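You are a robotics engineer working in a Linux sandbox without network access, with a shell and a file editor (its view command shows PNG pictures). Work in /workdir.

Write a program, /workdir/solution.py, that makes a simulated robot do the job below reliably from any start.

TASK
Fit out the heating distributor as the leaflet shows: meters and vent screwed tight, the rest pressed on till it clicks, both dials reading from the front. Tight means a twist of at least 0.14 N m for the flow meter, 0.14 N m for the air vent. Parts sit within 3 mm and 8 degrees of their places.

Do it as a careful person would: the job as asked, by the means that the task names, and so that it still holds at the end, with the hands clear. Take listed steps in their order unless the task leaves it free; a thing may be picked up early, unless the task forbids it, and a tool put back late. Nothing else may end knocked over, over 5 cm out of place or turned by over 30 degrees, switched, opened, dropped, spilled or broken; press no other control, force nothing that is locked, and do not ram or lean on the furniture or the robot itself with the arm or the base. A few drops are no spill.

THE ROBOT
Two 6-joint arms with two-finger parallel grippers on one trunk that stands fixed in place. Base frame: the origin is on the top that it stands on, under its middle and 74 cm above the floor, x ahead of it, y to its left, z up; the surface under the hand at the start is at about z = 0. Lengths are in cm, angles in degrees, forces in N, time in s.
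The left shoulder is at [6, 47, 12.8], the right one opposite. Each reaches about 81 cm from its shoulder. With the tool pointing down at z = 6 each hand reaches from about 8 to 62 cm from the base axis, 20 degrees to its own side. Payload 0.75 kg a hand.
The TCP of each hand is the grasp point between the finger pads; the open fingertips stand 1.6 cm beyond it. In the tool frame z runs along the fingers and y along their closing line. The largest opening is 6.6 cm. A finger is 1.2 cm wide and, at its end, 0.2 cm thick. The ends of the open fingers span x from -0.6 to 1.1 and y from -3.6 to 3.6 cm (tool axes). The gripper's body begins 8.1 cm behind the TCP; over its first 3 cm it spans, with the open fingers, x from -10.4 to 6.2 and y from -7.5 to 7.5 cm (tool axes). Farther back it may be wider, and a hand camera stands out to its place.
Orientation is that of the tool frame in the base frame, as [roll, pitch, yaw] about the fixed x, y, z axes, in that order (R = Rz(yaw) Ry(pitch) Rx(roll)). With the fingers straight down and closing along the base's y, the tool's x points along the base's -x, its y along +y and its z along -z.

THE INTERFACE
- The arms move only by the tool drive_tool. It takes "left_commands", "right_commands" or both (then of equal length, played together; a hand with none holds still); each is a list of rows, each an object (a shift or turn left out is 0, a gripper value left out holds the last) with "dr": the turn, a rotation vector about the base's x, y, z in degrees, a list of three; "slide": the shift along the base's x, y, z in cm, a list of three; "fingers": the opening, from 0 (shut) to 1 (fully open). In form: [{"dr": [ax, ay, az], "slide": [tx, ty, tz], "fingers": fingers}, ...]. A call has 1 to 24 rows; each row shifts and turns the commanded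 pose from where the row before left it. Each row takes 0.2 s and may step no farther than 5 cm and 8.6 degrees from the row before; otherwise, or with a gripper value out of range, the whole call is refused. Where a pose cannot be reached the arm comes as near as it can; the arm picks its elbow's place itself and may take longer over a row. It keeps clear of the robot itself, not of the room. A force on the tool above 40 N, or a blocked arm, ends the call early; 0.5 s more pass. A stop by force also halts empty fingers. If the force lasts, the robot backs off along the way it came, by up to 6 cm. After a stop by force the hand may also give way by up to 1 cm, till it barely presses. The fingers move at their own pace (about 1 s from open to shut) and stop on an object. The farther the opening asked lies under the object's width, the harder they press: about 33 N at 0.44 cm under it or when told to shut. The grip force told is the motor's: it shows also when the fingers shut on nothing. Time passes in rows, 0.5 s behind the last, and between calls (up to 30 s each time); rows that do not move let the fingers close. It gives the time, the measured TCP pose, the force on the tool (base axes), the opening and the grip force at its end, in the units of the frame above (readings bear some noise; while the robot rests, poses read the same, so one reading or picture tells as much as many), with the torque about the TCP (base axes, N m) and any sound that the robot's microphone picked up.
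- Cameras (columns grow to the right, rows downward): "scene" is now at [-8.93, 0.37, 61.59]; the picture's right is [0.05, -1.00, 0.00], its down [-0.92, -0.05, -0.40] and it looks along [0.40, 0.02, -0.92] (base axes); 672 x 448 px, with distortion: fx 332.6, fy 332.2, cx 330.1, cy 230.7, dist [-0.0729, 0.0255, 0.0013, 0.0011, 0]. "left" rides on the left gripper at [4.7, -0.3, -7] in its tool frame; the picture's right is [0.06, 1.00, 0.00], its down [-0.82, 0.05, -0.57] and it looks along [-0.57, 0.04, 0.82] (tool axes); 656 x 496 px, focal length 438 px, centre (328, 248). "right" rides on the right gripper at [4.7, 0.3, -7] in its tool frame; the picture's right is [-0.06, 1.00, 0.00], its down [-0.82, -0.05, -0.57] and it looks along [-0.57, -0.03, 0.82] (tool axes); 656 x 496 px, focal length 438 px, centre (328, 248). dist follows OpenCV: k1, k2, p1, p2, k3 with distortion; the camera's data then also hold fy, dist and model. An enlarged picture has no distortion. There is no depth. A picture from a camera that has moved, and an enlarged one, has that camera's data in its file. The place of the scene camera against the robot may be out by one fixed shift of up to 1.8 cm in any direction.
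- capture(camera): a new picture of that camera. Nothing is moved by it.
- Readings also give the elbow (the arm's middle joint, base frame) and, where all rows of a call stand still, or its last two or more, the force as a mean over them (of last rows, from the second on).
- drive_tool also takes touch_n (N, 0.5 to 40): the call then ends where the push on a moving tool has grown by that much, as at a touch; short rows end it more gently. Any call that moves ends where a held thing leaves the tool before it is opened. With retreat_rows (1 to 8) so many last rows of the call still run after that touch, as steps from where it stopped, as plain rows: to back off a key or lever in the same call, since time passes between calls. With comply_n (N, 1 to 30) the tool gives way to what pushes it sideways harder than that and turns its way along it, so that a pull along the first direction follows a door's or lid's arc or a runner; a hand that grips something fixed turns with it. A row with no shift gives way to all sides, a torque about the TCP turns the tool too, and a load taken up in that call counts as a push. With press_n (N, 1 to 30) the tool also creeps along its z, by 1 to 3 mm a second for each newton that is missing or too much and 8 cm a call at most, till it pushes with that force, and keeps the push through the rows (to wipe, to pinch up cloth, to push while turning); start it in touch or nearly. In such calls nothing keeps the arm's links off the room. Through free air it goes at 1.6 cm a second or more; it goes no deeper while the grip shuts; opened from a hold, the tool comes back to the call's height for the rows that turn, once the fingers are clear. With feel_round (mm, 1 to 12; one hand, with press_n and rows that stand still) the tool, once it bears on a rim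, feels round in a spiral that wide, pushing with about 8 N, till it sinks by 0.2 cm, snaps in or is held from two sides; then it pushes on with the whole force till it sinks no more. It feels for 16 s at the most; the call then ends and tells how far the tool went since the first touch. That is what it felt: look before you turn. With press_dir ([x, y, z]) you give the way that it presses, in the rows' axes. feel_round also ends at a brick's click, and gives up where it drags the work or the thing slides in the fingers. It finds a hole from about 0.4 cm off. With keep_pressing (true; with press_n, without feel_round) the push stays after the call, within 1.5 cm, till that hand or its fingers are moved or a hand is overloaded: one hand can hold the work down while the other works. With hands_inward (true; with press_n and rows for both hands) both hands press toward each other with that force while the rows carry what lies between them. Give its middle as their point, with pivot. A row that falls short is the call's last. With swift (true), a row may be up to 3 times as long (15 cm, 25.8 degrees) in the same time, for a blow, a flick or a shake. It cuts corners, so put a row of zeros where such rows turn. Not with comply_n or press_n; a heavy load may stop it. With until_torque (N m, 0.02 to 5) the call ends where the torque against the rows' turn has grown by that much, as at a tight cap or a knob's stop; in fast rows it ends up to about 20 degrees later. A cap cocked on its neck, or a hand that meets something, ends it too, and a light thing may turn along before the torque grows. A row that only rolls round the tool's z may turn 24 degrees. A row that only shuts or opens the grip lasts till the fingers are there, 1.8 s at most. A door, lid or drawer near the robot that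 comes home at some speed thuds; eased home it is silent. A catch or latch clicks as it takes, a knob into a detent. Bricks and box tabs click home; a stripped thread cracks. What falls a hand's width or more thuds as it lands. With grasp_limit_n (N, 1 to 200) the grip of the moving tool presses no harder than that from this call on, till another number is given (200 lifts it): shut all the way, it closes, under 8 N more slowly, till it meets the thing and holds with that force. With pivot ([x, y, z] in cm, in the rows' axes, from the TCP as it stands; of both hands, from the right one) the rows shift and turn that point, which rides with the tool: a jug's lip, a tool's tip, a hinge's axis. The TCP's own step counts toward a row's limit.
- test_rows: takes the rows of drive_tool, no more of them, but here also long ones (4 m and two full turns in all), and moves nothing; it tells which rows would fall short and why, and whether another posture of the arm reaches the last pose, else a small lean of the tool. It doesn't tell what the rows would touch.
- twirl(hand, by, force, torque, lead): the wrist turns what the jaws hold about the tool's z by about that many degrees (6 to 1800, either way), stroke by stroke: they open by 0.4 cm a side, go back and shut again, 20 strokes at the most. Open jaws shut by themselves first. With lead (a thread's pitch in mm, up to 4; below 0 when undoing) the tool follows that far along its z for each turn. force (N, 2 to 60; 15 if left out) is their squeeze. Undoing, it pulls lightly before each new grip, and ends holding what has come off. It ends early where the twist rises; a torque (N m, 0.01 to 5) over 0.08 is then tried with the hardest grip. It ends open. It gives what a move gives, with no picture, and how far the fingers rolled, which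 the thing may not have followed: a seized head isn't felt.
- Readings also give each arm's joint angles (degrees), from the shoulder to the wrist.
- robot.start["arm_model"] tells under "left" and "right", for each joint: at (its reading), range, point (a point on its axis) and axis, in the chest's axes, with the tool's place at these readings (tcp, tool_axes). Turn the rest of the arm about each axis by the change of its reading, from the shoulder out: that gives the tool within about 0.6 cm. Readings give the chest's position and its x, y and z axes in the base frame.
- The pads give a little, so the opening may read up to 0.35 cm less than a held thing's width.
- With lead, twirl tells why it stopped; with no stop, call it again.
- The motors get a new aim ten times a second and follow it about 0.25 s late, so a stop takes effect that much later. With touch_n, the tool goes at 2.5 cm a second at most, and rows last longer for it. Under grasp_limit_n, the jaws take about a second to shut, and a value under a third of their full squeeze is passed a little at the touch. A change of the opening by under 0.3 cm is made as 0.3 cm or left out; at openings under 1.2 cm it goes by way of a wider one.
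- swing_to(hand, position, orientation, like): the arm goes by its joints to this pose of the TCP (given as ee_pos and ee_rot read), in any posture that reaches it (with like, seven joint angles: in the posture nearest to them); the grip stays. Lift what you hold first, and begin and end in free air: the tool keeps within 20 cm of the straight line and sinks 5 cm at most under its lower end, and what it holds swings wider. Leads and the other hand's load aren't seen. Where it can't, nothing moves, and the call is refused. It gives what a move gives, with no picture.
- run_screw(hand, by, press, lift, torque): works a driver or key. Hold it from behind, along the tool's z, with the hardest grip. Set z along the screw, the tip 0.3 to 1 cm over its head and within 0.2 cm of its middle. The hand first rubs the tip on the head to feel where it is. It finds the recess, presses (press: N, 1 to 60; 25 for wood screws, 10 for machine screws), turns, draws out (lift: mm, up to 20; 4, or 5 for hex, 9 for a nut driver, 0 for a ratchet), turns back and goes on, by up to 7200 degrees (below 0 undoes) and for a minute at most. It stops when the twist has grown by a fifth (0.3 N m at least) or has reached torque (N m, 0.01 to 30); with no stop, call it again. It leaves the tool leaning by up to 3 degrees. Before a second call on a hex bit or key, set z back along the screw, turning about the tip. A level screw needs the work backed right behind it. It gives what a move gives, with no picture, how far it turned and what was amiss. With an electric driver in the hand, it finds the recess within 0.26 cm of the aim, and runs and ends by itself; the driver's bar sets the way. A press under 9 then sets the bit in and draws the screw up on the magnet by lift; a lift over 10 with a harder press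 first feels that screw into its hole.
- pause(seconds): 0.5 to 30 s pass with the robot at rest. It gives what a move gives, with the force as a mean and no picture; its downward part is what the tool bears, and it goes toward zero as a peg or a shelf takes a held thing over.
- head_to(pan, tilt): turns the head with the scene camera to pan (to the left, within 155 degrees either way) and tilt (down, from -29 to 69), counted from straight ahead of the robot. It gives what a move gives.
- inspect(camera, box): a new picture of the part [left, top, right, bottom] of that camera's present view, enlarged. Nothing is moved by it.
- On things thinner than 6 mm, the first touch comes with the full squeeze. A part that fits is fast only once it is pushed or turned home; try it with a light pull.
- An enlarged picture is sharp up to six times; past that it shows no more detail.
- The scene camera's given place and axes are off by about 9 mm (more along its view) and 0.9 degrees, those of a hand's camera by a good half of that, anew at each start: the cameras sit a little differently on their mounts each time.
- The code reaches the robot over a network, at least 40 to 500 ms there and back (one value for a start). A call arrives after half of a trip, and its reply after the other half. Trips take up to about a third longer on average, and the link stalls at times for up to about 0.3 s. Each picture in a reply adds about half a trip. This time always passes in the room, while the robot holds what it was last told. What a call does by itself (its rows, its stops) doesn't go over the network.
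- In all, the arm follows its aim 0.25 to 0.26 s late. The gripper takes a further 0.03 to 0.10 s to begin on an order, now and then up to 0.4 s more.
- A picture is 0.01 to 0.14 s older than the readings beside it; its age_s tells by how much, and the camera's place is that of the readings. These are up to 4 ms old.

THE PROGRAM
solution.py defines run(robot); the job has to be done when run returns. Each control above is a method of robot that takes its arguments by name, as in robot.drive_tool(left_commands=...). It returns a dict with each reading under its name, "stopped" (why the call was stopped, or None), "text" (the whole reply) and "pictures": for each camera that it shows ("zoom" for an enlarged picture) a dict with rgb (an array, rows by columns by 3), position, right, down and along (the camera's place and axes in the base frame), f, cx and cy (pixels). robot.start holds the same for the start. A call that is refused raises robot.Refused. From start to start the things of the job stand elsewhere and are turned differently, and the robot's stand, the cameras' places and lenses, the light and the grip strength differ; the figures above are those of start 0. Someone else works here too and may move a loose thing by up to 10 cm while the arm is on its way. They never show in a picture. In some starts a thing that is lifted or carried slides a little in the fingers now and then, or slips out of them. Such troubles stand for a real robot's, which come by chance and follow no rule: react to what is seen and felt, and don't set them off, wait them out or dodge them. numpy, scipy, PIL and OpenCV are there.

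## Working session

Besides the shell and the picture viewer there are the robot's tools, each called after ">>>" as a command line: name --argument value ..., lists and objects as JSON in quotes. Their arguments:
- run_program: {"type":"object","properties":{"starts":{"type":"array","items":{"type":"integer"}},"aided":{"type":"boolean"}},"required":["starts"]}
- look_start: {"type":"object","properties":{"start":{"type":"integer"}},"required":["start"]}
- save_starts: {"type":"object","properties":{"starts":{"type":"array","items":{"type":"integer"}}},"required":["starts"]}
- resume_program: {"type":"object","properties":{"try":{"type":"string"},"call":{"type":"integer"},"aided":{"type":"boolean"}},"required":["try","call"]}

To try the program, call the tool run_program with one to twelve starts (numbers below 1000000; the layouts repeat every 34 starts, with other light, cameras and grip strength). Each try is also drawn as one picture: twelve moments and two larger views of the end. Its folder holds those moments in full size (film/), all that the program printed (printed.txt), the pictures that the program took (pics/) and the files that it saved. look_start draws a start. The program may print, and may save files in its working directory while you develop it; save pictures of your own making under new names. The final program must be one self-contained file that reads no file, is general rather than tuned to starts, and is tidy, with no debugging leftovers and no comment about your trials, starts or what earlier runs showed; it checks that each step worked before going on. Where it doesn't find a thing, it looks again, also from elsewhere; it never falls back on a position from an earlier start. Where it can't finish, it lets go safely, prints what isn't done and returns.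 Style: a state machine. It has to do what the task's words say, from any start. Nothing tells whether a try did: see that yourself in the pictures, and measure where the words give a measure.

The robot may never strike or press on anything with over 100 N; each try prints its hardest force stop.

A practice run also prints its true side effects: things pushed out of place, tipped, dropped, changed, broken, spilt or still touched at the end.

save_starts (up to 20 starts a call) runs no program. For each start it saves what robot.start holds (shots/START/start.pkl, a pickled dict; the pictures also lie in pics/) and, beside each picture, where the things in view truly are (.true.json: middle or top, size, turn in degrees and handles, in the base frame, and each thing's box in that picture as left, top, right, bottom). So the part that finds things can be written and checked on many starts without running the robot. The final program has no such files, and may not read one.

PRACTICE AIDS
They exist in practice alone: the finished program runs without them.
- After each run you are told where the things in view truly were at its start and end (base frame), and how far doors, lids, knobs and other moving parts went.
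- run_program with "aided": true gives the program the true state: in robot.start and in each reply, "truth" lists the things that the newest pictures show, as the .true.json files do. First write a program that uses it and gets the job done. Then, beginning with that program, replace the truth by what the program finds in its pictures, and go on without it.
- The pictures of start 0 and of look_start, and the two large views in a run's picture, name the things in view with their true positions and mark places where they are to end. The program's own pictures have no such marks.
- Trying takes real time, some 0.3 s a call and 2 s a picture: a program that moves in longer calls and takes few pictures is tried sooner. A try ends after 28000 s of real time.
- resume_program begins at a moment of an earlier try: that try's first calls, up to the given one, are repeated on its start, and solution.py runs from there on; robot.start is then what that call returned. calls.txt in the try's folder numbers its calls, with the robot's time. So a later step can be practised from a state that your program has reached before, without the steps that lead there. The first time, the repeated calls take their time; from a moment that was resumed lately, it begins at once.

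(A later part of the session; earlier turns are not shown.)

```bash
cd /workdir && cat src/h_planning.py
```

```text
# ------------------------------------------------------------------ planning
# A grasp is the tool's pose in the part's frame. It leans from the part's axis about the line
# that the fingers close along; spun about that axis, it is the same grasp.

LEANS = np.arange(-180, 180, 5.0)
STAND_OFF = 7.0
FINGER_POINTS = np.vstack([lattice(FINGER_CORNERS, (12, 2, 4)),
                           lattice(box((1.2, 2.75), (0.4, 4.2), (-8.1, -4.1)).corners, (2, 4, 3))])
# How wide a gap the fingers leave round a part, how far they then keep from other things, and what that costs.
FINGER_ROOM = ((0.55, 0.4, 0), (0.45, 0.2, 0.5), (0.35, 0, 1.5), (0.2, 0, 3))
SET_DOWN_COST, REGRASP_COST, SPARE_COST, PUT_AWAY_COST = 2.0, 1.2, 2.5, 25.0
# Where parts are set down on their way: within both hands' reach and clear of the post, or off to one side.
SPOT_AREAS = ((20, 0), (15, 0), (19, 8), (19, -8), (13, 9), (13, -9), (24, 22), (24, -22), (31, 35), (31, -35))

Stance = namedtuple("Stance", "cost hand tool opening")
NO_STANCE = Stance(np.inf, None, None, None)


@functools.cache
def body_points(stretch=0.0):
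    """Points round the room that the hand's body passes through as it comes in over this stretch."""
    blocks = [block.corners - np.outer([1, 0] * 4, Z * stretch) for block in HAND_BLOCKS]
    return np.vstack([lattice(corners, 2 + (np.ptp(corners, axis=0) / 2.2).astype(int)) for corners in blocks])


def finger_points(opening):
    points = FINGER_POINTS + Y * opening / 2
    return np.vstack([points, points * [1, -1, 1]])


def backed_off(tool, distance):
    return tool @ pose(-Z * distance)


@functools.cache
def grasps_of(kind, spare=()):
    """The grasps at each lean, for the usual grip or a spare one."""
    height, depth, offset, floor = *(spare or kind.grip[:2]), *kind.grip[2:]
    grasps = pose(Z * height) @ about(1, LEANS) @ POINTING_DOWN @ pose((-offset, 0, depth - FINGERTIP))
    lowest = place_all(grasps, FINGER_CORNERS[:2])[..., 2].min(1)
    grasps[:, 2, 3] += np.maximum(floor - lowest, 0) * (np.abs(LEANS) <= 65)
    return grasps


def strain(hand, tools):
    """What it costs the arm to take up these poses. Stretched out, it can't move finely or push."""
    joints = joints_for(hand, tools)
    margins = joint_margins(joints)
    cost = 2 * np.sum(ramp(margins, 14, 0) ** 2, -1) + np.abs(joints[..., 3]) / 250 + np.abs(joints[..., 5]) / 600
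    cost += 4 * ramp(joints[..., 2], 74, 31) ** 2
    return np.where(margins.min(-1) > 3, cost, np.inf)


def crowding(terrain, kind, tools):
    """What the things round the hand cost at these poses, and how far it may open there."""
    cost, opening = np.full(len(tools), np.inf), np.zeros(len(tools))
    left = np.flatnonzero(terrain.headroom(place_all(tools, finger_points(2 * kind.radius + 0.3))) > 0.05)
    body = place_all(tools[left], body_points(STAND_OFF))
    clear = terrain.headroom(body, 0.8) > 0.5
    left, snug = left[clear], 1.5 * ramp(terrain.headroom(body[clear], 1.6), 1.6, 0.4)
    for gap, margin, price in FINGER_ROOM:
        clear = terrain.headroom(place_all(tools[left], finger_points(2 * (kind.radius + gap))), margin) > 0.05
        cost[left[clear]], opening[left[clear]] = price + snug[clear], 2 * (kind.radius + gap)
        left, snug = left[~clear], snug[~clear]
    sight_line = line((4.7, 0, -7 - STAND_OFF), (0, 0, 0), 0.7)
    return cost + 1.5 * (terrain.headroom(place_all(tools, sight_line)) < 0), opening


def rated(hand, kind, frame, grasps, terrain, step=10):
    """Costs, tool poses and openings for grasps (rows) spun round a part's axis (columns)."""
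    tools = frame @ about(2, np.arange(0, 360, step)) @ grasps[:, None]
    slant, cant = angle(tools[..., :3, 2], -Z), np.degrees(np.abs(np.arcsin(np.clip(tools[..., 2, 1], -1, 1))))
    cost, opening = np.where((slant < 76) & (cant < 41), (slant / 40) ** 2 + (cant / 15) ** 2, np.inf), 0 * slant
    live = np.isfinite(cost)
    cost[live] += (strain(hand, tools[live]) + strain(hand, shifted(tools[live], 1.5 * Z))) / 2
    live = np.isfinite(cost)
    if live.any():
        extra, opening[live] = crowding(terrain, kind, tools[live])
        cost[live] += extra
    return cost, tools, opening


def longest_stroke(hand, cost, tools):
    """The indices of the longest clockwise run of spins that the arm can turn through."""
    joints, count = joints_for(hand, tools), len(tools)
    usable = np.isfinite(cost) & (cost < cost.min() + 2)
    best, run = [], []
    for index in np.arange(2 * count, 0, -1) % count:
        if not usable[index] or (run and np.abs(joints[index] - joints[run[-1]]).max() > 35):
            run = []
        if usable[index]:
            run.append(index)
            best = max(best, run[:], key=len)
    return best[:count]


def driving_costs(hand, kind, seat, terrain):
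    """What it costs with each grasp to screw or press a part home."""
    costs = np.full(len(LEANS), np.inf)
    near = np.flatnonzero(np.abs(LEANS) <= 35)
    for index, cost, tools in zip(near, *rated(hand, kind, seat, grasps_of(kind)[near], terrain)[:2]):
        if kind in TURNED:
            stroke = longest_stroke(hand, cost, tools)
            if len(stroke) > 4:
                costs[index] = cost[stroke].mean() + 25 / len(stroke) + (LEANS[index] / 10) ** 2
        else:
            costs[index] = cost.min() + (LEANS[index] / 12) ** 2
    return costs


def flat_spots(terrain, ground, reach):
    """One place in each area where the ground is flat and bare that far round."""
    ring = np.vstack([about(2, np.arange(0, 360, 10))[:, :3, 0] * radius for radius in line(0, reach, 0.5)])
    for area in SPOT_AREAS:
        points = np.pad(area + grid(*[np.arange(-4.5, 5, 0.75)] * 2).reshape(-1, 2), ((0, 0), (0, 1)))
        points[:, 2] = ground.height(points)
        around = points[:, None] + ring
        flat = (np.abs(terrain.height(around) - points[:, 2:]).max(1) < 0.1) & (points[:, 2] < BOARD_TOP + 0.1)
        if flat.any():
            clutter = np.mean(terrain.height(points[:, None] + 2 * ring * [1, 1, 0]) > BOARD_TOP + 0.1, 1)
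            yield points[flat][np.argmin((length(points[:, :2] - area) + 25 * clutter)[flat])]


def resting_poses(kind, terrain, ground, lying):
    """Poses to set a part down in on its way, each with the risk that it doesn't stay so."""
    skin, risk = kind.solid.skin(0.5), 2.0 if kind in THREADED else 0.5 if kind in DIALS else 0.0
    found = [(pose(point), risk) for point in flat_spots(terrain, ground, kind.radius + 1.2)]
    for point in flat_spots(terrain, ground, kind.solid.size + 0.8) if lying else ():
        for heading in range(0, 360, 30):
            frame = pose(point) @ about(2, heading) @ about(1, 90) @ pose(-Z * kind.grip.height)
            found.append((shifted(frame, Z * (point[2] - place(frame, skin)[:, 2].min())), 1.0))
    return found


def squared_up(grasp):
    """The same grasp, spun so that the fingers close along the part's y."""
    return about(2, 90 - bearing(grasp[:3, 1])) @ grasp


class Plan:
    """The cheapest ways to bring a part of some kind home in one seat, by way of the table if need be.

    Unless it has to `fetch` the part, that rests in the seat already. One that is put `aside` goes only to the table.
    """

    def __init__(self, world, kind, index, fetch, aside=False):
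        self.world, self.kind, self.index, self.aside = world, kind, index, aside
        terrain = self.terrain()
        self.driving = {hand: driving_costs(hand, kind, self.seat, terrain) for hand in HANDS}
        self.regrasp = REGRASP_COST + min(costs.min() for costs in self.driving.values())
        self.finishing = {hand: np.minimum(self.driving[hand] + (np.inf if kind in TURNED else 0), self.regrasp)
                          for hand in HANDS}
        self.spots, self.onward = [], {(): self.driving}
        self.spares = kind.spares if fetch else ()
        if fetch:
            self.add_spots(terrain, any(part.pose[2, 2] < 0.5 for part in world.loose(kind)))

    @property
    def seat(self):
        return self.world.seat(self.kind, self.index)

    def terrain(self, part=None):
        return self.world.terrain([part, self.world.seated(self.kind, self.index)])

    def costs_at(self, frame, terrain, spare=(), step=30):
        """What it costs each hand, at each lean, to hold a part at this pose."""
        return np.array([rated(hand, self.kind, frame, grasps_of(self.kind, spare), terrain, step)[0].min(1)
                         for hand in HANDS])

    def direct(self, terrain, spare=()):
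        return self.costs_at(self.seat, terrain, spare, 20) + [self.finishing[hand] for hand in HANDS]

    def add_spots(self, terrain, lying):
        """Works out what it costs to go on from each place where a part could be set down."""
        poses = resting_poses(self.kind, terrain, self.world.ground, lying)
        costs = np.reshape([self.costs_at(frame, terrain) for frame, _ in poses], (-1, len(HANDS), len(LEANS)))
        direct = onward = self.direct(terrain)
        for _ in range(3):
            values = np.add((costs + onward).min((1, 2)), [risk for _, risk in poses]) + SET_DOWN_COST
            by_table = (costs + values[:, None, None]).min(0, initial=np.inf)
            onward = np.minimum(direct, by_table)
        onward = by_table if self.aside else onward
        self.onward[()] = dict(zip(HANDS, np.minimum(onward, PUT_AWAY_COST)))
        self.spots = [(frame, value) for (frame, _), value in zip(poses, values) if np.isfinite(value)]

    def onward_with(self, spare):
        """What it costs each hand, at each lean, to go on with a part that it holds."""
        if spare not in self.onward:
            terrain = self.terrain()
            ways = [self.direct(terrain, spare),
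                    *(self.costs_at(frame, terrain, spare) + value for frame, value in self.spots)]
            self.onward[spare] = dict(zip(HANDS, np.minimum(np.min(ways, 0), PUT_AWAY_COST) + SPARE_COST))
        return self.onward[spare]

    def reluctance(self, arm, tools, inertia=0.3):
        """A cost for a change of posture, and for poses like those that have gone wrong or been blocked."""
        cost = inertia * ramp(np.abs(joints_for(arm.hand, backed_off(tools, STAND_OFF)) - arm.joints).max(-1), 5, 40)
        for tool in self.world.shunned:
            near = length(tools[..., :3, 3] - tool[:3, 3]) < 2.5
            cost += near * ramp(angle(tools[..., :3, 0], tool[:3, 0]), 40, 10)
        for tool in self.world.barred:
            cost[np.abs((tools - tool) * [5, 5, 5, 1]).max((-1, -2)) < 1] = np.inf
        return cost

    def blindness(self, tools):
        """A cost for poses from which the hand's camera sees little of the distributor."""
        ahead = np.sum((tools[..., :3, 3] - self.world.distributor[:3, 3]) * tools[..., :3, 0] * [1, 1, 0], -1)
        return 1.5 * ramp(ahead, -3, -11)

    def best_pick(self, part, arms, inertia=0.3):
        """The cheapest way to take hold of a part, with the cost of all that follows."""
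        terrain, frame, best = self.world.terrain([part]), self.world.grasp_frame(part), NO_STANCE
        for spare in [(), *self.spares]:
            for hand, arm in arms.items():
                cost, tools, opening = rated(hand, self.kind, frame, grasps_of(self.kind, spare), terrain)
                if cost.min() + SPARE_COST * bool(spare) < best.cost:
                    cost += self.onward_with(spare)[hand][:, None] + self.reluctance(arm, tools, inertia)
                    index = np.unravel_index(cost.argmin(), cost.shape)
                    best = Stance(cost[index], hand, tools[index], opening[index]) if cost[index] < best.cost else best
            if best.cost < 9:
                break
        return best

    def best_drop(self, part, arm, grasp, seat_allowed=True):
        """The stance at the cheapest place for a held part, and whether that is the seat."""
        terrain, choices = self.terrain(part), []
        targets = [(self.seat, self.finishing[arm.hand][nearest_lean(grasp)], True)] if seat_allowed else []
        tips = place(grasp, finger_points(2 * self.kind.radius))
        for frame, value in self.spots:
            if terrain.headroom(place(frame, self.kind.solid.skin(0.5)), 0.8) > -0.1:
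                short = np.clip(0.15 - terrain.headroom(place(frame, tips)), 0, 0.6)
                targets.append((shifted(frame, short * Z), value + 3 * short, False))
        for frame, value, is_seat in targets:
            (cost,), (tools,), (opening,) = rated(arm.hand, self.kind, frame, grasp[None], terrain)
            cost += value + self.reluctance(arm, tools) + is_seat * self.blindness(tools)
            best = cost.argmin()
            choices.append((Stance(cost[best], arm.hand, tools[best], opening[best]), is_seat))
        return min(choices, key=lambda choice: choice[0].cost, default=(NO_STANCE, False))

    def any_drop(self, part, arm, grasp):
        """A stance to let a held part go just over bare ground, however it then comes to lie."""
        terrain, reach = self.terrain(part), self.kind.solid.size + 1
        held = place(inverse(grasp), self.kind.solid.skin(0.5))
        middle, points = held.mean(0), np.vstack([held, finger_points(arm.opening + 1)])
        spins, leans = np.arange(0, 360, 20.0), np.arange(-40, 41, 10.0)
        turns = (about(2, spins) @ about(1, leans)[:, None] @ POINTING_DOWN @ pose(-middle)).reshape(-1, 4, 4)
        tools = np.array([pose(point) @ turns for point in flat_spots(terrain, self.world.ground, reach)])
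        tools[..., 2, 3] += 0.1 - terrain.headroom(place_all(tools, points))
        tilts = angle((tools @ inverse(grasp))[..., :3, 2], Z)
        cost = strain(arm.hand, tools) + np.abs(tilts[..., None] - self.kind.tilts[0]).min(-1) / 10
        cost += tools[..., 2, 3] + 20 * (terrain.headroom(place_all(tools, body_points()), 0.8) < 0.5)
        best = np.unravel_index(cost.argmin(), cost.shape)
        return Stance(cost[best], arm.hand, tools[best], 2 * self.kind.radius + 1)

    def best_stroke(self, part):
        """The hand, the grasp, the clockwise run of spins and the opening to turn a seated part with."""
        hand = min(HANDS, key=lambda hand: self.driving[hand].min())
        grasp = grasps_of(self.kind)[self.driving[hand].argmin()]
        (cost,), (tools,), (opening,) = rated(hand, self.kind, self.seat, grasp[None], self.terrain(part))
        run = longest_stroke(hand, cost, tools)
        return hand, grasp, 10.0 * (run[0] - np.arange(len(run))), opening[run].min()


def on_top(kind, seat, tool):
    """The tool's pose, turned like this one, with its fingertips on a part that is home."""
    tip = (0.35 - 0.35 * np.clip(tool[2, 0] / 0.15, -1, 1), 0, FINGERTIP)
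    return shifted(tool, place(seat, kind.tread[1] * Z) - place(tool, tip))


def nearest_lean(grasp):
    return np.abs(wrap(LEANS - np.degrees(np.arctan2(grasp[2, 0], -grasp[2, 2])))).argmin()


def way(hand, joints, goal, points, terrain):
    """A path of joint angles to a tool pose that keeps these points of the hand clear, as low as may be."""
    start, choices = tool_at(hand, joints), []
    for height, detour in itertools.product((0, 5, 8, 11, 14, 17, 20, 24, 28), (False, True)):
        up, over = (shifted(tool, Z * max(0, height - place(tool, points)[:, 2].min())) for tool in (start, goal))
        stops = [joints_toward(hand, up), joints_toward(hand, over)]
        if detour:
            middle = (stops[0] + stops[1]) / 2
            bent = joints_for(hand, pose((*SHOULDER[hand][:2], height + 4)) @ pose(36 * X) @ POINTING_DOWN)
            stops.insert(1, np.r_[middle[0], bent[1:5], middle[5]])
        trail = np.vstack([line(a, b, 2.5) for a, b in zip(stops, stops[1:])])
        room = terrain.headroom(place_all(tool_at(hand, trail), points), 1.4).min()
        choices.append((room, [*straight(hand, start, up), *stops[1:], *straight(hand, over, goal)]))
        if room > 1.5:
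            break
    return max(choices, key=lambda choice: choice[0])[1]


def looking_at(hand, point, distance, spin=0, lean=0):
    """A tool pose from which the hand's camera sees a point, leaning outward."""
    facing = pose(point) @ about(2, bearing(np.subtract(point, SHOULDER[hand])) + spin) @ about(1, -lean)
    return within_reach(hand, facing @ POINTING_DOWN @ pose((0.3 * distance - 4.7, 0, 7 - 0.95 * distance)))
```

```bash
cd /workdir && cat src/e_arm.py src/d_kinematics.py
```

```text
# ------------------------------------------------------------------- the arm

STIFFNESS = np.radians([43, 265, 227, 10.4, 37, 10.4]) * 100    # N cm per degree of each joint
HAND_WEIGHT = 6.5
ROW_SHIFT, ROW_TURN, CALL_ROWS = 4.0, 8.3, 24
MOST_DRIFT = np.repeat([1.5, 3.0], 3)   # the largest twist that one move's error is believed to be


class Mishap(Exception):
    """A step didn't go as it should."""


class Missed(Mishap):
    """The fingers shut on something else than the part, or on nothing."""


class Overload(Mishap):
    """The robot stopped a move because of the force on the tool."""


def joint_loads(hand, joints, force, point):
    """The torque in N cm that each joint needs for the tool to put a force on a point."""
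    slopes = jacobian(hand, joints)
    return np.degrees(slopes[:3].T @ force) + slopes[3:].T @ np.cross(point - tool_at(hand, joints)[:3, 3], force)


def lag(hand, joints, ways):
    """By how much the command leads each joint when that last moved this way (-1 to 1)."""
    elbow, wrist, tool = links(hand, joints)
    out, hand_middle = about(2, joints[0])[:3, 0], wrist[:3, 3] * 0.55 + tool[:3, 3] * 0.45
    masses = ((0.8, SHOULDER[hand] * 0.3 + elbow[:3, 3] * 0.7), (0.75, (elbow + wrist)[:3, 3] / 2), (0.7, hand_middle))
    load = sum(0.0981 * mass * (centre - SHOULDER[hand]) @ out for mass, centre in masses)
    sag = wrist[:3, :2].T @ np.cross(hand_middle - wrist[:3, 3], HAND_WEIGHT * Z) / STIFFNESS[3:5]
    middle = np.array([0, -0.17 * load, -0.43, *sag, 0])
    return middle + ways * np.array([0.13, 0.52 + 0.097 * load, 0.42, 0.15, 0.21, 0.14])


class Arm:
    """Moves one arm in true joint angles, allowing for its offsets, sag and friction."""

    def __init__(self, robot, hand, calibration):
        self.robot, self.hand, self.calibration = robot, hand, calibration
        self.clicks = 0     # things heard to snap on, less things heard to pop off
        self.adrift = False     # whether the robot has changed the commanded pose since the last free move
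        self.note(robot.start)
        self.command = tool_at(hand, self.read + lag(hand, self.read, np.zeros(6)))

    def note(self, reply):
        self.read = joints_for(self.hand, read_pose(reply, self.hand))
        self.opening, self.torque = reply[self.hand + "_width"], np.array(reply[self.hand + "_torque"])
        self.listen(reply)

    def listen(self, reply):
        heard = str(reply.get("heard"))
        self.clicks += heard.count("snap") - heard.count("pop")

    @property
    def clicked(self):
        return self.clicks > 0

    @property
    def joints(self):
        return self.read + self.calibration.offsets(self.hand)

    @property
    def tool(self):
        return tool_at(self.hand, self.joints)

    def drive(self, commands, opening=None, then=(), **options):
        """Leads the command through these poses; `then` are further rows."""
        commands = list(commands)
        while commands:
            rows, command = [], self.command
            while commands and len(rows) < CALL_ROWS - len(then):
                twist = twist_to(command, commands[0])
                count = int(max(length(twist[:3]) / ROW_SHIFT, length(twist[3:]) / ROW_TURN)) + 1
                rows.append({"slide": (twist[:3] / count).tolist(), "dr": (twist[3:] / count).tolist()})
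                command = commands.pop(0) if count == 1 else nudged(command, twist / count)
            if opening is not None:
                rows[0]["fingers"] = min(opening / FULL_OPENING, 1.0)
            rows += [] if commands else then
            reply = self.robot.drive_tool(**{self.hand + "_commands": rows}, **options)
            self.note(reply)
            reset = reply["stopped"] or "commanded pose is now" in reply["text"]
            self.command = tool_at(self.hand, self.read) if reset else command
            self.adrift |= bool(reset)
            if reply["stopped"]:
                raise (Overload if "force" in reply["stopped"] else Mishap)(reply["stopped"])

    def follow(self, path, opening=None, pace=1.0, free=True):
        """Runs through true joint angles. In `free` air it learns from where the arm comes to rest."""
        path = np.vstack([self.joints, path]) - self.calibration.offsets(self.hand)
        while len(path) > 2 and np.abs(path[-1] - path[-2]).max() < 0.01:
            path = path[:-1]
        commands = []
        for a, b in zip(path, path[1:]):
            ways = np.clip((b - a) / 0.08, -1, 1)
            trail = tool_at(self.hand, np.linspace(a, b, 5))
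            twists = np.array([twist_to(p, q) for p, q in zip(trail, trail[1:])])
            count = max(length(twists[:, :3]).sum() / ROW_SHIFT, length(twists[:, 3:]).sum() / ROW_TURN) / pace
            stops = np.linspace(a, b, int(1.1 * count) + 2)[1:]
            commands += [tool_at(self.hand, stop + lag(self.hand, stop, ways)) for stop in stops]
        self.drive(commands, opening)
        if free:
            gain = 1.0 if self.adrift else np.interp(np.ptp(path, axis=0).max(), (2, 12), (0.4, 0.8))
            aim = np.where(np.abs(path[-1] - path[-2]) > 0.12, path[-1], self.read)
            error = twist_to(tool_at(self.hand, aim), tool_at(self.hand, self.read))
            self.command, self.adrift = nudged(self.command, gain * np.clip(error, -MOST_DRIFT, MOST_DRIFT)), False

    def glide(self, *goals, **options):
        """Moves the tool along straight lines through true poses."""
        legs = zip((self.tool, *goals), goals)
        self.follow([joints for start, goal in legs for joints in straight(self.hand, start, goal)], **options)

    def miss(self, goal, upright=1.0):
        """How far the tool is from a pose, a degree counting as a millimetre and height by a factor."""
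        twist = twist_to(self.tool, within_reach(self.hand, goal))
        return max(length(twist[:3] * [1, 1, upright]), length(twist[3:]) / 10)

    def settle(self, goal, tolerance, tries=3, upright=1.0):
        for _ in range(tries):
            if self.miss(goal, upright) > tolerance:
                self.glide(goal)

    def push(self, goal, force, point):
        """Holds the tool at a pose while it puts a force on a point, winding the joints up to match."""
        joints = joints_for(self.hand, goal) - self.calibration.offsets(self.hand)
        wind = joint_loads(self.hand, joints, force, point) / STIFFNESS
        self.drive([tool_at(self.hand, joints + wind + lag(self.hand, joints, np.clip(wind / 0.2, -1, 1)))])

    def fingers(self, opening, **options):
        """Opens or shuts the hand, with the arm slack where it stands."""
        slack = tool_at(self.hand, self.read + lag(self.hand, self.read, np.zeros(6)))
        self.drive([slack], then=[{"fingers": min(opening / FULL_OPENING, 1.0)}], **options)

    def look(self):
        reply = self.robot.capture(camera=self.hand)
        self.listen(reply)
        return self.calibration.view(reply["pictures"][self.hand], self.hand, self.read, self.opening)


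# ---------------------------------------------------------------- kinematics
# Joints: waist, shoulder, elbow, forearm roll, wrist pitch, wrist roll.

HANDS = ("left", "right")
SHOULDER = {"left": np.array([6, 47, 12.8]), "right": np.array([6, -47, 12.8])}
UPPER_ARM, FOREARM, HAND_LENGTH, UPPER_ARM_BEND = 30.585, 30.0, 19.97, 11.227
WRIST_REACH = 60.05
JOINT_LOW = np.array([-170, -98, 22, -165, 8, -168])
JOINT_HIGH = np.array([170, 66, 172, 165, 121, 168])
POINTING_DOWN = about(1, 180)


def links(hand, joints):
    """The poses of elbow, wrist and tool, for one set of joint angles or many."""
    q = np.moveaxis(np.asarray(joints, float), -1, 0)
    elbow = pose(SHOULDER[hand]) @ about(2, q[0]) @ about(1, q[1] + UPPER_ARM_BEND) @ pose(Z * UPPER_ARM)
    wrist = elbow @ about(1, q[2] - 90 - UPPER_ARM_BEND) @ pose(X * FOREARM) @ about(0, q[3])
    return elbow, wrist, wrist @ about(1, q[4] + 90) @ about(2, q[5]) @ pose(Z * HAND_LENGTH)


def tool_at(hand, joints):
    return links(hand, joints)[2]


def joints_for(hand, tool):
    """The elbow-up joint angles for tool poses; out of reach, the elbow comes out straight."""
    wrist = tool[..., :3, 3] - HAND_LENGTH * tool[..., :3, 2] - SHOULDER[hand]
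    span = length(wrist)
    rise = np.arccos(np.clip((UPPER_ARM ** 2 + span ** 2 - FOREARM ** 2) / (2 * UPPER_ARM * span), -1, 1))
    fold = np.arccos(np.clip((span ** 2 - UPPER_ARM ** 2 - FOREARM ** 2) / (2 * UPPER_ARM * FOREARM), -1, 1))
    waist = bearing(wrist)
    shoulder = angle(wrist, Z) - np.degrees(rise) - UPPER_ARM_BEND
    elbow = np.degrees(fold) + UPPER_ARM_BEND
    rest = np.swapaxes(about(2, waist) @ about(1, shoulder + elbow), -1, -2) @ tool
    roll = np.degrees(np.arctan2(rest[..., 1, 2], rest[..., 0, 2]))
    pitch = np.degrees(np.arccos(np.clip(rest[..., 2, 2], -1, 1)))
    spin = np.degrees(np.arctan2(rest[..., 2, 1], -rest[..., 2, 0]))
    return np.stack([waist, shoulder, elbow, roll, pitch, spin], -1)


def joint_margins(joints):
    return np.minimum(joints - JOINT_LOW, JOINT_HIGH - joints)


def within_reach(hand, tool):
    """A tool pose, leaned outward about its TCP if the wrist can't get there otherwise."""
    out = tool[:3, 3] - SHOULDER[hand]
    widest = (out @ out + HAND_LENGTH ** 2 - WRIST_REACH ** 2) / (2 * length(out) * HAND_LENGTH)
    excess = angle(tool[:3, 2], out) - np.degrees(np.arccos(np.clip(widest, -1, 1)))
    return nudged(tool, np.r_[0, 0, 0, unit(np.cross(tool[:3, 2], out)) * max(excess, 0)])


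def joints_toward(hand, tool):
    """Joint angles for a tool pose, or for one near it that the arm can take up."""
    return np.clip(joints_for(hand, within_reach(hand, tool)), JOINT_LOW, JOINT_HIGH)


def straight(hand, start, goal):
    """Joint angles that lead the tool along a straight line."""
    twist = twist_to(start, goal)
    count = int(max(length(twist[:3]) / 2, length(twist[3:]) / 7)) + 1
    return [joints_toward(hand, nudged(start, twist * (k + 1) / count)) for k in range(count)]


def jacobian(hand, joints):
    """The tool's twist per degree of each joint."""
    tools = tool_at(hand, joints + np.vstack([np.zeros(6), np.eye(6) * 0.01]))
    return np.array([twist_to(tools[0], tool) for tool in tools[1:]]).T / 0.01


def read_pose(reply, hand):
    axes = Rotation.from_euler("xyz", reply[hand + "_ee_rot"], degrees=True).as_matrix()
    return pose(reply[hand + "_ee_pos"], axes)


def camera_pose(picture):
    u, _, vt = np.linalg.svd(np.array([picture["right"], picture["down"], picture["along"]]).T)
    return pose(picture["position"], u @ vt)


# --------------------------------------------------------------- calibration

class Calibration:
    """A Kalman filter over what is unknown at a start, fed by pictures of known shapes.

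    Its state holds each arm's joint offsets and camera mount error, the scene camera's
    error, and the x, y and yaw of the distributor and of the bench.
    """

    OFFSETS = {"left": slice(0, 6), "right": slice(6, 12)}
    MOUNT = {"left": slice(12, 18), "right": slice(18, 24), "scene": slice(24, 30)}
    SITE = {DISTRIBUTOR: slice(30, 33), BENCH: slice(33, 36)}
    NOISE = {DISTRIBUTOR: np.diag(np.square([0.02, 0.02, 0.03, 0.07, 0.07, 0.07])),
             BENCH: np.diag(np.square([0.1, 0.1, 0.15, 0.3, 0.3, 0.2]))}

    def __init__(self, start):
        joints, mount = [0.7, 0.7, 0.8, 2.2, 2.2, 2.5], [0.5] * 3 + [0.35] * 3
        self.state = np.zeros(36)
        self.spread = np.diag(np.square(joints * 2 + mount * 2 + [1.2] * 3 + [0.7] * 3 + [2.0] * 6))
        self.nominal = {hand: inverse(read_pose(start, hand)) @ camera_pose(start["pictures"][hand])
                        for hand in HANDS}

    def offsets(self, hand):
        return self.state[self.OFFSETS[hand]]

    def mount(self, hand, state=None):
        return nudged(self.nominal[hand], (self.state if state is None else state)[self.MOUNT[hand]])

    def camera(self, name, told, state=None):
        """A camera's true pose from its arm's read joints or, for the scene camera, its told pose."""
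        state = self.state if state is None else state
        if name == "scene":
            return told @ nudged(np.eye(4), state[self.MOUNT[name]])
        return tool_at(name, told + state[self.OFFSETS[name]]) @ self.mount(name, state)

    def site(self, solid, state=None):
        x, y, yaw = (self.state if state is None else state)[self.SITE[solid]]
        return pose((x, y, 0)) @ about(2, yaw)

    def set_site(self, solid, frame, doubt):
        index = self.SITE[solid]
        self.state[index] = *frame[:2, 3], bearing(frame[:3, 0])
        self.spread[index] = self.spread[:, index] = 0
        self.loosen(solid, doubt)

    def loosen(self, solid, doubt):
        """Allows for a solid having shifted by about this much."""
        self.spread[self.SITE[solid], self.SITE[solid]] += np.diag(np.square([doubt, doubt, 2 * doubt]))

    def slopes(self, predict, state):
        base = predict(state)
        turns = np.array([predict(state + step) for step in np.eye(len(state)) * 1e-4])
        spin = Rotation.from_matrix(turns[:, :3, :3] @ base[:3, :3].T).as_rotvec(degrees=True)
        return base, np.c_[turns[:, :3, 3] - base[:3, 3], spin].T / 1e-4

    def observe(self, view, solid, predict, noise, others=(), least=0.55, start=None):
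        """Fits a solid whose apparent pose depends on the state, and learns from the fit."""
        expected, slopes = self.slopes(predict, self.state)
        prior = np.linalg.inv(4 * (slopes @ self.spread @ slopes.T + noise))
        fit = view.locate(solid, expected, prior, others, start)
        if fit.count < 45 or fit.support < least + 0.1 * (fit.count < 100):
            return None
        noise = noise + np.linalg.inv(fit.information + 1e-3 * np.eye(6))
        state = self.state
        for _ in range(3):
            surprise = twist_to(expected, fit.pose) + slopes @ (state - self.state)
            weight = np.linalg.inv(slopes @ self.spread @ slopes.T + noise)
            gain = self.spread @ slopes.T @ weight
            state, shrink = self.state + gain @ surprise, gain @ slopes
            if np.abs(gain @ surprise).max() < 0.2:
                break
            expected, slopes = self.slopes(predict, state)
        if surprise @ weight @ surprise > (200 if fit.support > 0.68 and fit.count > 500 else 40):
            return None
        self.state, self.spread = state, self.spread - shrink @ self.spread
        self.spread = (self.spread + self.spread.T) / 2
        return fit

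    def see(self, view, solid, others=()):
        """Learns from the distributor or the bench in a view, and gives its pose as that view has it."""
        camera = view.camera
        to_origin = lever(self.site(solid)[:3, 3] - view.at_height(view.centre, PORT_TOP))
        fit = self.observe(view, solid,
                           lambda state: camera @ inverse(self.camera(*view.source, state)) @ self.site(solid, state),
                           to_origin @ self.NOISE[solid] @ to_origin.T, others)
        view.camera = self.camera(*view.source)
        return fit and fit._replace(pose=view.camera @ inverse(camera) @ fit.pose)

    def view(self, picture, name, told, opening=None):
        view = View(picture, self.camera(name, told), (name, told))
        if name != "scene":
            view.riders = finger_bodies(inverse(self.mount(name)), opening)
        return view

    def see_fingers(self, picture, hand):
        """Learns the camera's place on the hand from the edges of the dark, open fingers."""
        view = View(picture, self.mount(hand))
        points, tangents = OPEN_FINGER_EDGES.points[::9], OPEN_FINGER_EDGES.tangents[::9]
        pixels, normals, _ = view.outline(np.eye(4), points, tangents)
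        outward = view.bare(view.eye + view.rays(pixels + 40 * normals), finger_bodies(np.eye(4), FULL_OPENING))
        normals *= np.where(outward, 1, -1)[:, None]
        slopes = np.dstack(np.gradient(cv2.GaussianBlur(view.tone.mean(2), (0, 0), 4), axis=(1, 0)))
        slopes = np.pad(slopes / (length(slopes)[..., None] + 0.03), ((1, 1), (1, 1), (0, 0)))
        shifts = np.array(list(itertools.product(np.arange(-2.1, 2.11, 0.12), repeat=3)))
        pixels = np.clip(view.pixels(points + shifts[:, None]) + 1.5, 0, view.size + 1).astype(int)
        best = shifts[np.sum(slopes[pixels[..., 1], pixels[..., 0]] * normals, (1, 2)).argmax()]
        start = view.refine(OPEN_FINGER_EDGES, pose(best), certainty([0.3] * 6), widths=(8, 6, 4, 2)).pose
        return self.observe(view, OPEN_FINGER_EDGES, lambda state: view.camera @ inverse(self.mount(hand, state)),
                            np.diag(np.square([0.02, 0.02, 0.04, 0.2, 0.2, 0.2])), least=0.8, start=start)
```

```bash
cd /workdir && ls runs/035_start17/pics/*.png | sed 's/.*\///' | awk -F_ '$1>=470 && $1<=630' | grep -v zoom | tr '\n' ' '; cat mont.py
```

```text
470_right.png 472_right.png 477_right.png 479_right.png 482_right.png 489_right.png 495_right.png 498_left.png 500_left.png 505_left.png 508_left.png 511_left.png 517_left.png 522_left.png 525_left.png 527_left.png 532_left.png 534_left.png 537_left.png 540_left.png 546_left.png 548_left.png 550_left.png 551_left.png 553_left.png 555_left.png 557_left.png 559_left.png 563_left.png 564_left.png 567_scene.png 575_left.png 577_left.png 579_left.png 584_left.png 586_left.png 601_scene.png 609_left.png 613_left.png 616_left.png 617_left.png 619_left.png 622_left.png 623_left.png 627_scene.png import sys
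from PIL import Image
def mont(fs,cols,out='/tmp/m.png',scale=1.0):
    ims=[Image.open(f).convert('RGB') if isinstance(f,str) else Image.fromarray(f) for f in fs]
    ims=[im.resize((int(im.width*scale),int(im.height*scale)),Image.LANCZOS) for im in ims]
    w=max(i.width for i in ims);h=max(i.height for i in ims)
    W=Image.new('RGB',(w*cols,h*((len(ims)+cols-1)//cols)))
    for i,im in enumerate(ims): W.paste(im,((i%cols)*w,(i//cols)*h))
    W.save(out)
if __name__=='__main__':
    mont(sys.argv[3:],int(sys.argv[1]),scale=float(sys.argv[2]))
```

```bash
cd /workdir && cat runs/035_start17/pics/567_scene.json | head -c 900; echo; ls runs/035_start17/pics/*_scene.png | sed 's/.*\///' | tr '\n' ' '; echo; grep -n head_to runs/035_start17/calls.txt | head -20 | tr '\n' ' '
```

```text
{"position": [-8.13, 0.0, 62.21], "right": [0.0002, -1.0, 0.0], "down": [-0.8832, -0.0001, -0.469], "along": [0.469, 0.0001, -0.8832], "f": 327.0, "cx": 330.1, "cy": 230.7, "fy": 326.6, "dist": [-0.0729, 0.0255, 0.0013, 0.0011, 0], "model": "radial", "age_s": 0.101}
000_scene.png 004_scene.png 1014_scene.png 1032_scene.png 1049_scene.png 1066_scene.png 1084_scene.png 1101_scene.png 1119_scene.png 1136_scene.png 1191_scene.png 1210_scene.png 1228_scene.png 1249_scene.png 1268_scene.png 1285_scene.png 1305_scene.png 1325_scene.png 1343_scene.png 1360_scene.png 1379_scene.png 1397_scene.png 1415_scene.png 1433_scene.png 1449_scene.png 1468_scene.png 1486_scene.png 1494_scene.png 567_scene.png 601_scene.png 627_scene.png 645_scene.png 668_scene.png 681_scene.png 689_scene.png 712_scene.png 730_scene.png 748_scene.png 848_scene.png 868_scene.png 885_scene.png 906_scene.png 923_scene.png 941_scene.png 961_scene.png 979_scene.png 997_scene.png 
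3:3 4.9 s head_to 515:515 884.6 s head_to 548:548 956.8 s head_to 574:574 999.3 s head_to 592:592 1018.7 s head_to 615:615 1051.5 s head_to 628:628 1067.4 s head_to 636:636 1074.3 s head_to 659:659 1114.3 s head_to 677:677 1136.0 s head_to 695:695 1163.7 s head_to 794:794 1274.7 s head_to 814:814 1301.7 s head_to 831:831 1326.0 s head_to 852:852 1354.1 s head_to 869:869 1373.7 s head_to 887:887 1397.2 s head_to 907:907 1417.4 s head_to 925:925 1436.6 s head_to 943:943 1454.0 s head_to 
```

```bash
cd /workdir && P=runs/035_start17/pics; python3 mont.py 4 0.6 $P/557_left.png $P/559_left.png $P/563_left.png $P/564_left.png $P/567_scene.png $P/575_left.png $P/577_left.png $P/579_left.png $P/584_left.png $P/586_left.png $P/601_scene.png $P/609_left.png $P/613_left.png $P/616_left.png $P/619_left.png $P/627_scene.png
```

```text
(no output)
```

View /tmp/m.png

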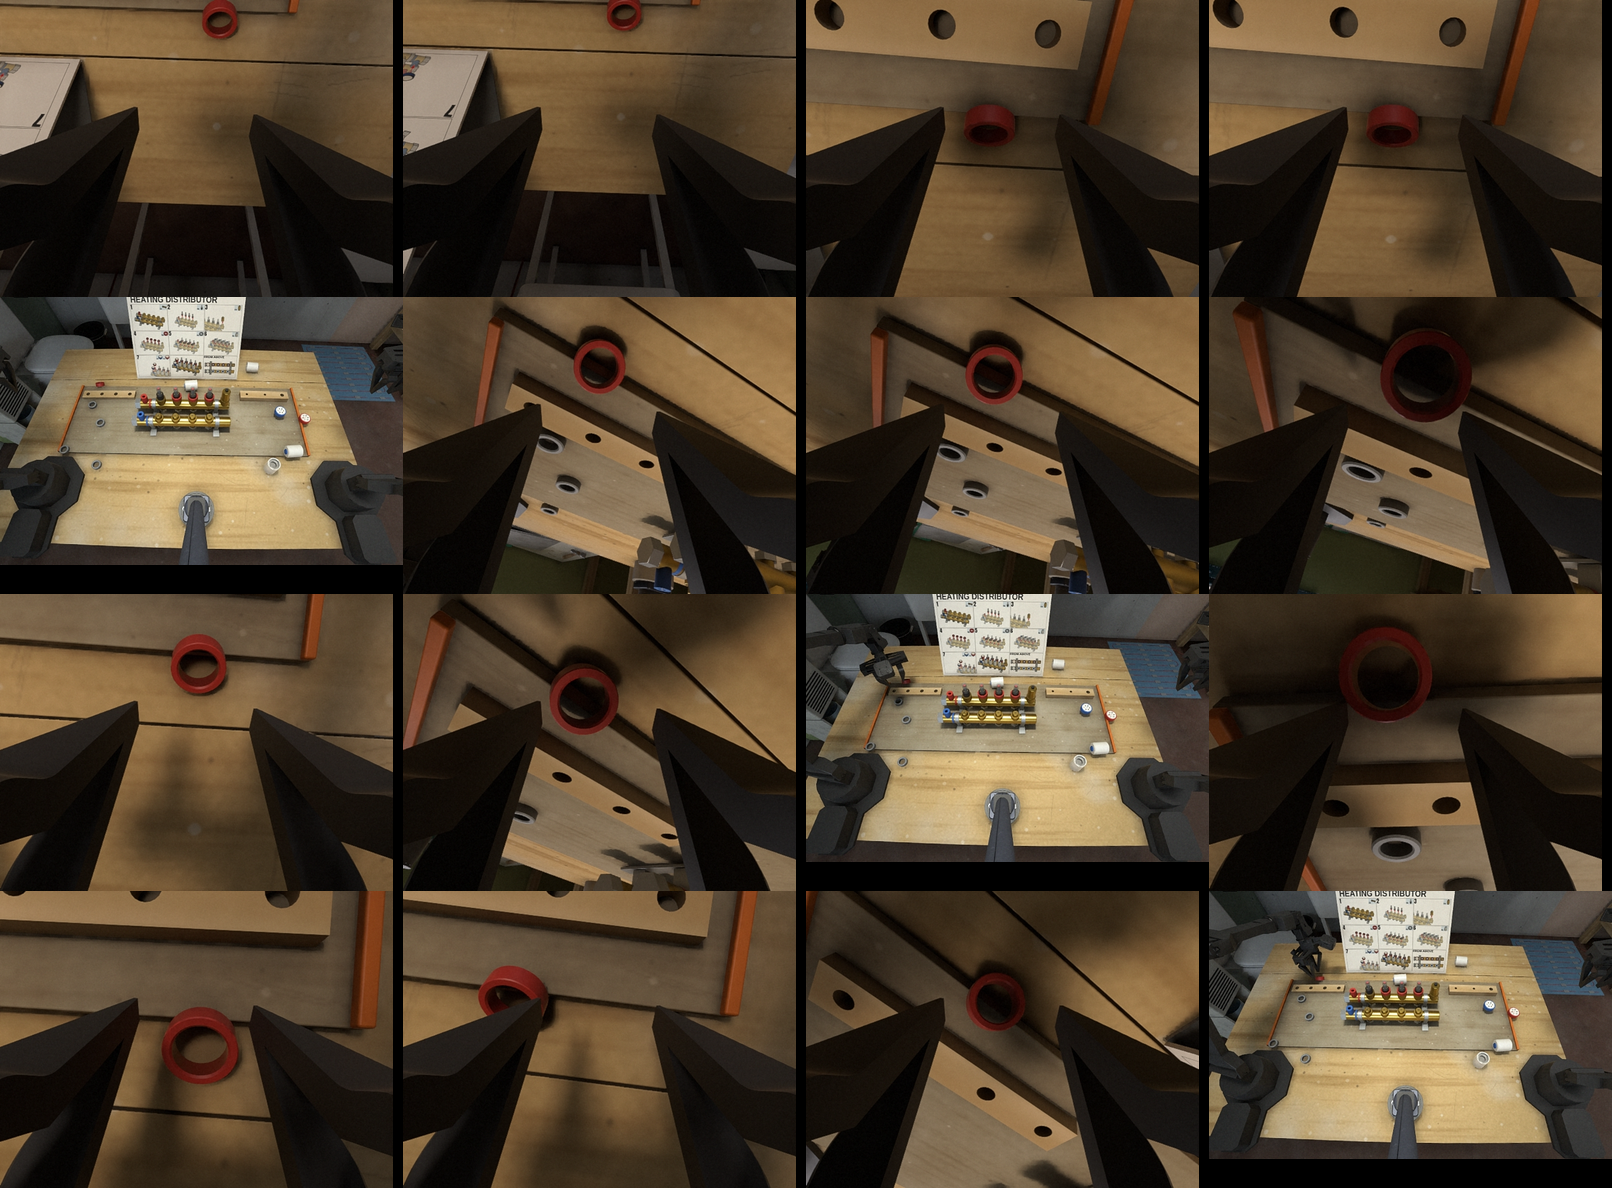

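```bash
cd /workdir && cat dev/hook.py; cat dev/cfg.py; cat mk.sh; cat L; cat S
```

```text
# ======== dev hook
import os, sys, time, traceback, resource
np.set_printoptions(precision=2, suppress=True, linewidth=200)
LOG = open('log.txt', 'w')
def log(*a): print(*a, file=LOG, flush=True)
class Spy:
    def __init__(s, r): s.r = r; s.start = r.start; s.Refused = r.Refused; s.n = 0; s.t = 0; s.truth = r.start.get('truth'); s.last = r.start; s.said = ''
    def __getattr__(s, name):
        def call(**k):
            x = getattr(s.r, name)(**k); s.n += 1; s.t = x.get('time_s', s.t); s.truth = x.get('truth', s.truth)
            if 'left_width' in x: s.last = x
            extra = [l for l in x['text'].split('\n') if l.strip() and not l.startswith(('left_', 'right_', 'time_s', 'chest', 'head pan', 'stops so far', 'left joints', 'right joints'))]
            extra = [l for l in extra if 'joints allow a turn' not in l]
            if extra and (name == 'drive_tool' or x.get('heard')): log('  #%d' % s.n, name, '|'.join(extra)[:300])
            return x
        return call
J = [None]
def rel_truth(kind, p):
    R = J[0].robot
    if not R.truth: return ''
    D = [t for t in R.truth if t['name'] == 'heating distributor'][0]; G = J[0].calibration.site(DISTRIBUTOR) @ inverse(pose([*D['centre'][:2], 0]) @ about(2, D['yaw']))
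    L = [t for t in R.truth if t['name'] == kind.name and length(place(G, t['centre']) - p) < 2]
    return ' TRUE %s tilt %s yaw %s z %s' % (place(G, L[0]['centre']) - p, L[0]['tilt'], L[0]['yaw'], L[0]['foot_top_z']) if L else ''
def draw(v, solid, T, img, col, others=()):
    P, _ = v.open_edges(solid, T, others)
    for u in v.pixels(place(T, P))[::2]: cv2.circle(img, (int(u[0] * 16), int(u[1] * 16)), 10, col, -1, cv2.LINE_AA, 4)
def snap(view, tag):
    W = J[0].world; img = np.clip(view.rgb / max(1, view.gain[1]) if view.source[0] == 'scene' else view.rgb, 0, 255).astype(np.uint8)
    if view.source[0] == 'scene':
        for p in W.parts: draw(view, p.kind.solid, W.pose_of(p), img, (0, 255, 0))
    else:
        p = J[0].part
        if p: draw(view, p.kind.solid, W.pose_of(p), img, (0, 255, 0), W.occluders([p]))
    cv2.putText(img, '%d %s' % (J[0].robot.n, tag), (5, 22), 0, 0.7, (255, 255, 0), 2); cv2.imwrite('v%04d.jpg' % J[0].robot.n, img[..., ::-1], [cv2.IMWRITE_JPEG_QUALITY, 80])
def wrap_(cls, name, after=None, before=None):
    f = getattr(cls, name)
    @functools.wraps(f)
    def g(self, *a, **k):
        c = before(self, *a, **k) if before else None
        r = f(self, *a, **k)
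        if after: after(self, r, c, *a, **k)
        return r
    setattr(cls, name, g)
def head(name):
    def b(j, *a):
        p = j.part; s = j.stance
        log('%s #%d t%.0f cpu%.0f' % (name.upper(), j.robot.n, j.robot.t, time.process_time()), j.task and (j.task[0].name, j.task[1]), j.arm.hand, 'sb%.1f' % j.setbacks[j.task],
            *(['at', j.world.middle_of(p), 'tilt %.0f' % angle(j.world.pose_of(p)[:3, 2], Z), 'cost %.1f' % s.cost, s.hand, 'slant %.0f' % angle(s.tool[:3, 2], -Z), 'open %.1f' % s.opening, 'elbow %.0f' % joints_for(s.hand, s.tool)[2]] if p and s and s.tool is not None and p in j.world.parts and name in ('approach', 'pick', 'perch', 'set_down', 'press_on_top') else []))
    return b
for n in 'draw_off get_bearings choose search approach lost pick carry put_away set_down perch press turn screw face recover finish make_room come_away press_on_top'.split():
    if hasattr(Job, n): wrap_(Job, n, before=head(n))
LAST = [None]; TRK = []
def a_track(W, r, c, *a, **k): TRK.append(r); LAST[0] = max(TRK, key=lambda s: 2 * s.support + s.agreement)
wrap_(World, 'track', a_track)
def dump(view, tag, **more):
    import pickle
    j = J[0]; W = j.world
    pickle.dump(dict(rgb=np.clip(view.rgb, 0, 255).astype(np.uint8), f=view.focal, c=view.centre, camera=view.camera, gain=view.gain, name=view.source[0], opening=j.arm.opening, tool=j.arm.tool, mount=j.calibration.mount(j.arm.hand), sites=(W.distributor, W.bench, W.leaflet), parts=[(p.kind.name, p.pose, p.trust, p.seat, p.home, p is j.part) for p in W.parts], **more), open('d%04d_%s.pkl' % (j.robot.n, tag), 'wb'))
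def sq(s): return 'sup %.2f agr %.2f shr %.2f n%d' % (s.support, s.agreement, s.share, len(TRK)) if s else '-'
def a_spot(W, r, c, view, part, *a, **k):
    if part is J[0].part:
        f = W.pose_of(part); log('   spot #%d' % J[0].robot.n, r, sq(LAST[0]), 'moved', W.middle_of(part) - c[0], '%.0f' % angle(f[:3, 2], c[1]), 'tilt %.0f' % angle(f[:3, 2], Z), *(['seat', part.pose[:3, 3] - part.kind.seats[part.seat]] if part.seat is not None else []), rel_truth(part.kind, W.middle_of(part))); snap(view, 'spot %s' % r); r or dump(view, 'spot')
wrap_(World, 'spot', a_spot, lambda W, view, part, *a, **k: (W.middle_of(part), W.pose_of(part)[:3, 2], TRK.clear()))
def a_prep(W, r, c, view):
    d = twist_to(c, W.distributor)
    if r and (length(d[:3]) > 0.15 or r.support < 0.6): log('   D', '%.2f' % r.support, r.count, d)
    if not r and length(J[0].arm.tool[:3, 3] - W.distributor[:3, 3]) < 22 and J[0].arm.tool[2, 3] > 10: log('   D none')
wrap_(World, 'prepare', a_prep, lambda W, view: W.distributor)
def a_surv(W, r, c, view):
    if view.source[0] == 'scene' or len(W.parts) != c: log('   survey', view.source[0], [len(W.loose(k)) for k in ALL], 'missing', [W.missing(k) for k in ALL]); snap(view, 'survey'); view.source[0] == 'scene' and any(W.missing(k) for k in ALL) and dump(view, 'survey')
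wrap_(World, 'survey', a_surv, lambda W, *a, **k: len(W.parts)); wrap_(World, 'fill_in', a_surv, lambda W, *a, **k: len(W.parts))
def a_hold(j, r, c, view, slack):
    a, b = inverse(c), inverse(j.grasp); m = j.part.kind.grip.height * Z
    log('   hold #%d' % j.robot.n, r, sq(LAST[0]), 'moved', place(b, m) - place(a, m), 'turn %.1f' % angle(a[:3, 2], b[:3, 2]), 'grip', place(b, m), 'w %.2f' % j.arm.opening, rel_truth(j.part.kind, j.world.middle_of(j.part))); snap(view, 'hold %s' % r); (r and len(TRK) < 2) or dump(view, 'hold', grasp=c)
wrap_(Job, 'check_hold', a_hold, lambda j, *a: (TRK.clear(), j.grasp)[1])
def armstate(a):
    r = J[0].robot.last; return 'F %s T %s w %.2f/%.0f' % (r[a.hand + '_force'], r[a.hand + '_torque'], a.opening, r[a.hand + '_gripper_force'])
def seatstate(j):
    T = inverse(j.plan.seat) @ j.arm.tool @ inverse(j.grasp); return 'rel %s %s' % (T[:3, 3], np.degrees(T[:2, 2]))
wrap_(Arm, 'glide', lambda a, r, c, *g, **k: k.get('free') is False and log('   down #%d' % J[0].robot.n, twist_to(g[-1], a.tool)[:3], seatstate(J[0]) if J[0].grasp is not None and length(J[0].offset()) < 4 else '', armstate(a)))
wrap_(Arm, 'push', lambda a, r, c, goal, force, point: log('   push', force[2], seatstate(J[0]) if J[0].grasp is not None else twist_to(goal, a.tool), armstate(a)))
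wrap_(Arm, 'fingers', lambda a, r, c, o, **k: o == 0 and log('   shut #%d' % J[0].robot.n, 'tool moved', twist_to(c, a.tool)[:3], armstate(a)), lambda a, *x, **k: a.tool)
wrap_(Arm, 'settle', lambda a, r, c, goal, tol, *x, **k: tol < 0.5 and log('   settle', J[0].robot.n - c, twist_to(a.tool, goal)[:3]), lambda *x, **k: J[0].robot.n)
wrap_(Job, 'sweep', lambda j, r, c, frame, grasp, start, end, *a, **k: j.grasp is not None and log('   sweep %.0f>%.0f' % (start, end), 'turned %.0f' % j.part.turned, 'off', twist_to(frame @ about(2, end) @ grasp, j.arm.tool)[:3], armstate(j.arm)))
wrap_(Job, 'misturn', lambda j, r, c, view: (log('   misturn', r), snap(view, 'misturn %s' % r)))
wrap_(Job, 'pressed', lambda j, r, c, view: j.part.kind in DIALS and j.part.seat is not None and j.misturn(view))
wrap_(Job, 'after', before=lambda j, state, m: log('MISHAP #%d' % j.robot.n, state.__name__, m, *([] if isinstance(m, Mishap) else ['PYERR', traceback.format_exc()])))
LAGS = []
wrap_(Arm, 'follow', lambda a, r, c, path, *x, **k: k.get('free', True) and LAGS.append((a.hand, path[-1], a.joints, c)), lambda a, *x, **k: a.joints)
ALL = KINDS
def run(robot):
    import pickle, glob
    cfg = {}; exec(open('/workdir/dev/cfg.py').read(), globals(), cfg)
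    start = next((int(f.split('/')[-2]) for f in glob.glob('/workdir/shots/*/start.pkl') if cfg['ONLY'].get(int(f.split('/')[-2])) and pickle.load(open(f, 'rb'))['pictures']['scene']['f'] == robot.start['pictures']['scene']['f']), None)
    J[0] = job = Job(Spy(robot))
    if start is not None:
        keep = cfg['ONLY'][start]
        for k in ALL:
            for i in range(len(k.seats)):
                if k not in keep and (k, i) not in keep: job.setbacks[k, i] = 99
    try: job.run()
    except Exception: log(traceback.format_exc()); print('CRASH', traceback.format_exc()[-400:])
    log('END #%d t%.0f cpu%.0f mem%d' % (job.robot.n, job.robot.t, time.process_time(), resource.getrusage(resource.RUSAGE_SELF).ru_maxrss / 1024), job.calibration.state)
    pickle.dump(LAGS, open('lags.pkl', 'wb'))
ONLY={}
#!/bin/bash
cd /workdir; cat src/*.py "$@" > solution.py; python3 -m py_compile solution.py
#!/bin/bash
# L run start [from_call to_call]
f=/workdir/runs/$(printf %03d $1)_start$2/log.txt
sed -E "s/(left|right) joints allow a turn[^]]*\]\|?//; /drive_tool $/d; s/ +/ /g; s/\[ /[/g; s/ \]/]/g; s/: the force on the tool passed its limit//; s/\(the readings are.*//" $f | awk -v a=${3:-0} -v b=${4:-99999} '{ if (match($0,/#[0-9]+/)) n=substr($0,RSTART+1,RLENGTH-1)+0; if (n>=a && n<=b) print }' | cut -c1-${W:-200}
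#!/bin/bash
# S run start [from to]: states and events only
W=${W:-130} /workdir/L $@ | grep -E "^[A-Z]|heard|stopped|False|survey" | grep -vE "^(CHOOSE|TURN|PICK)" | sed -E "s/ cpu[0-9]+//; s/ open [0-9.]+//"
```

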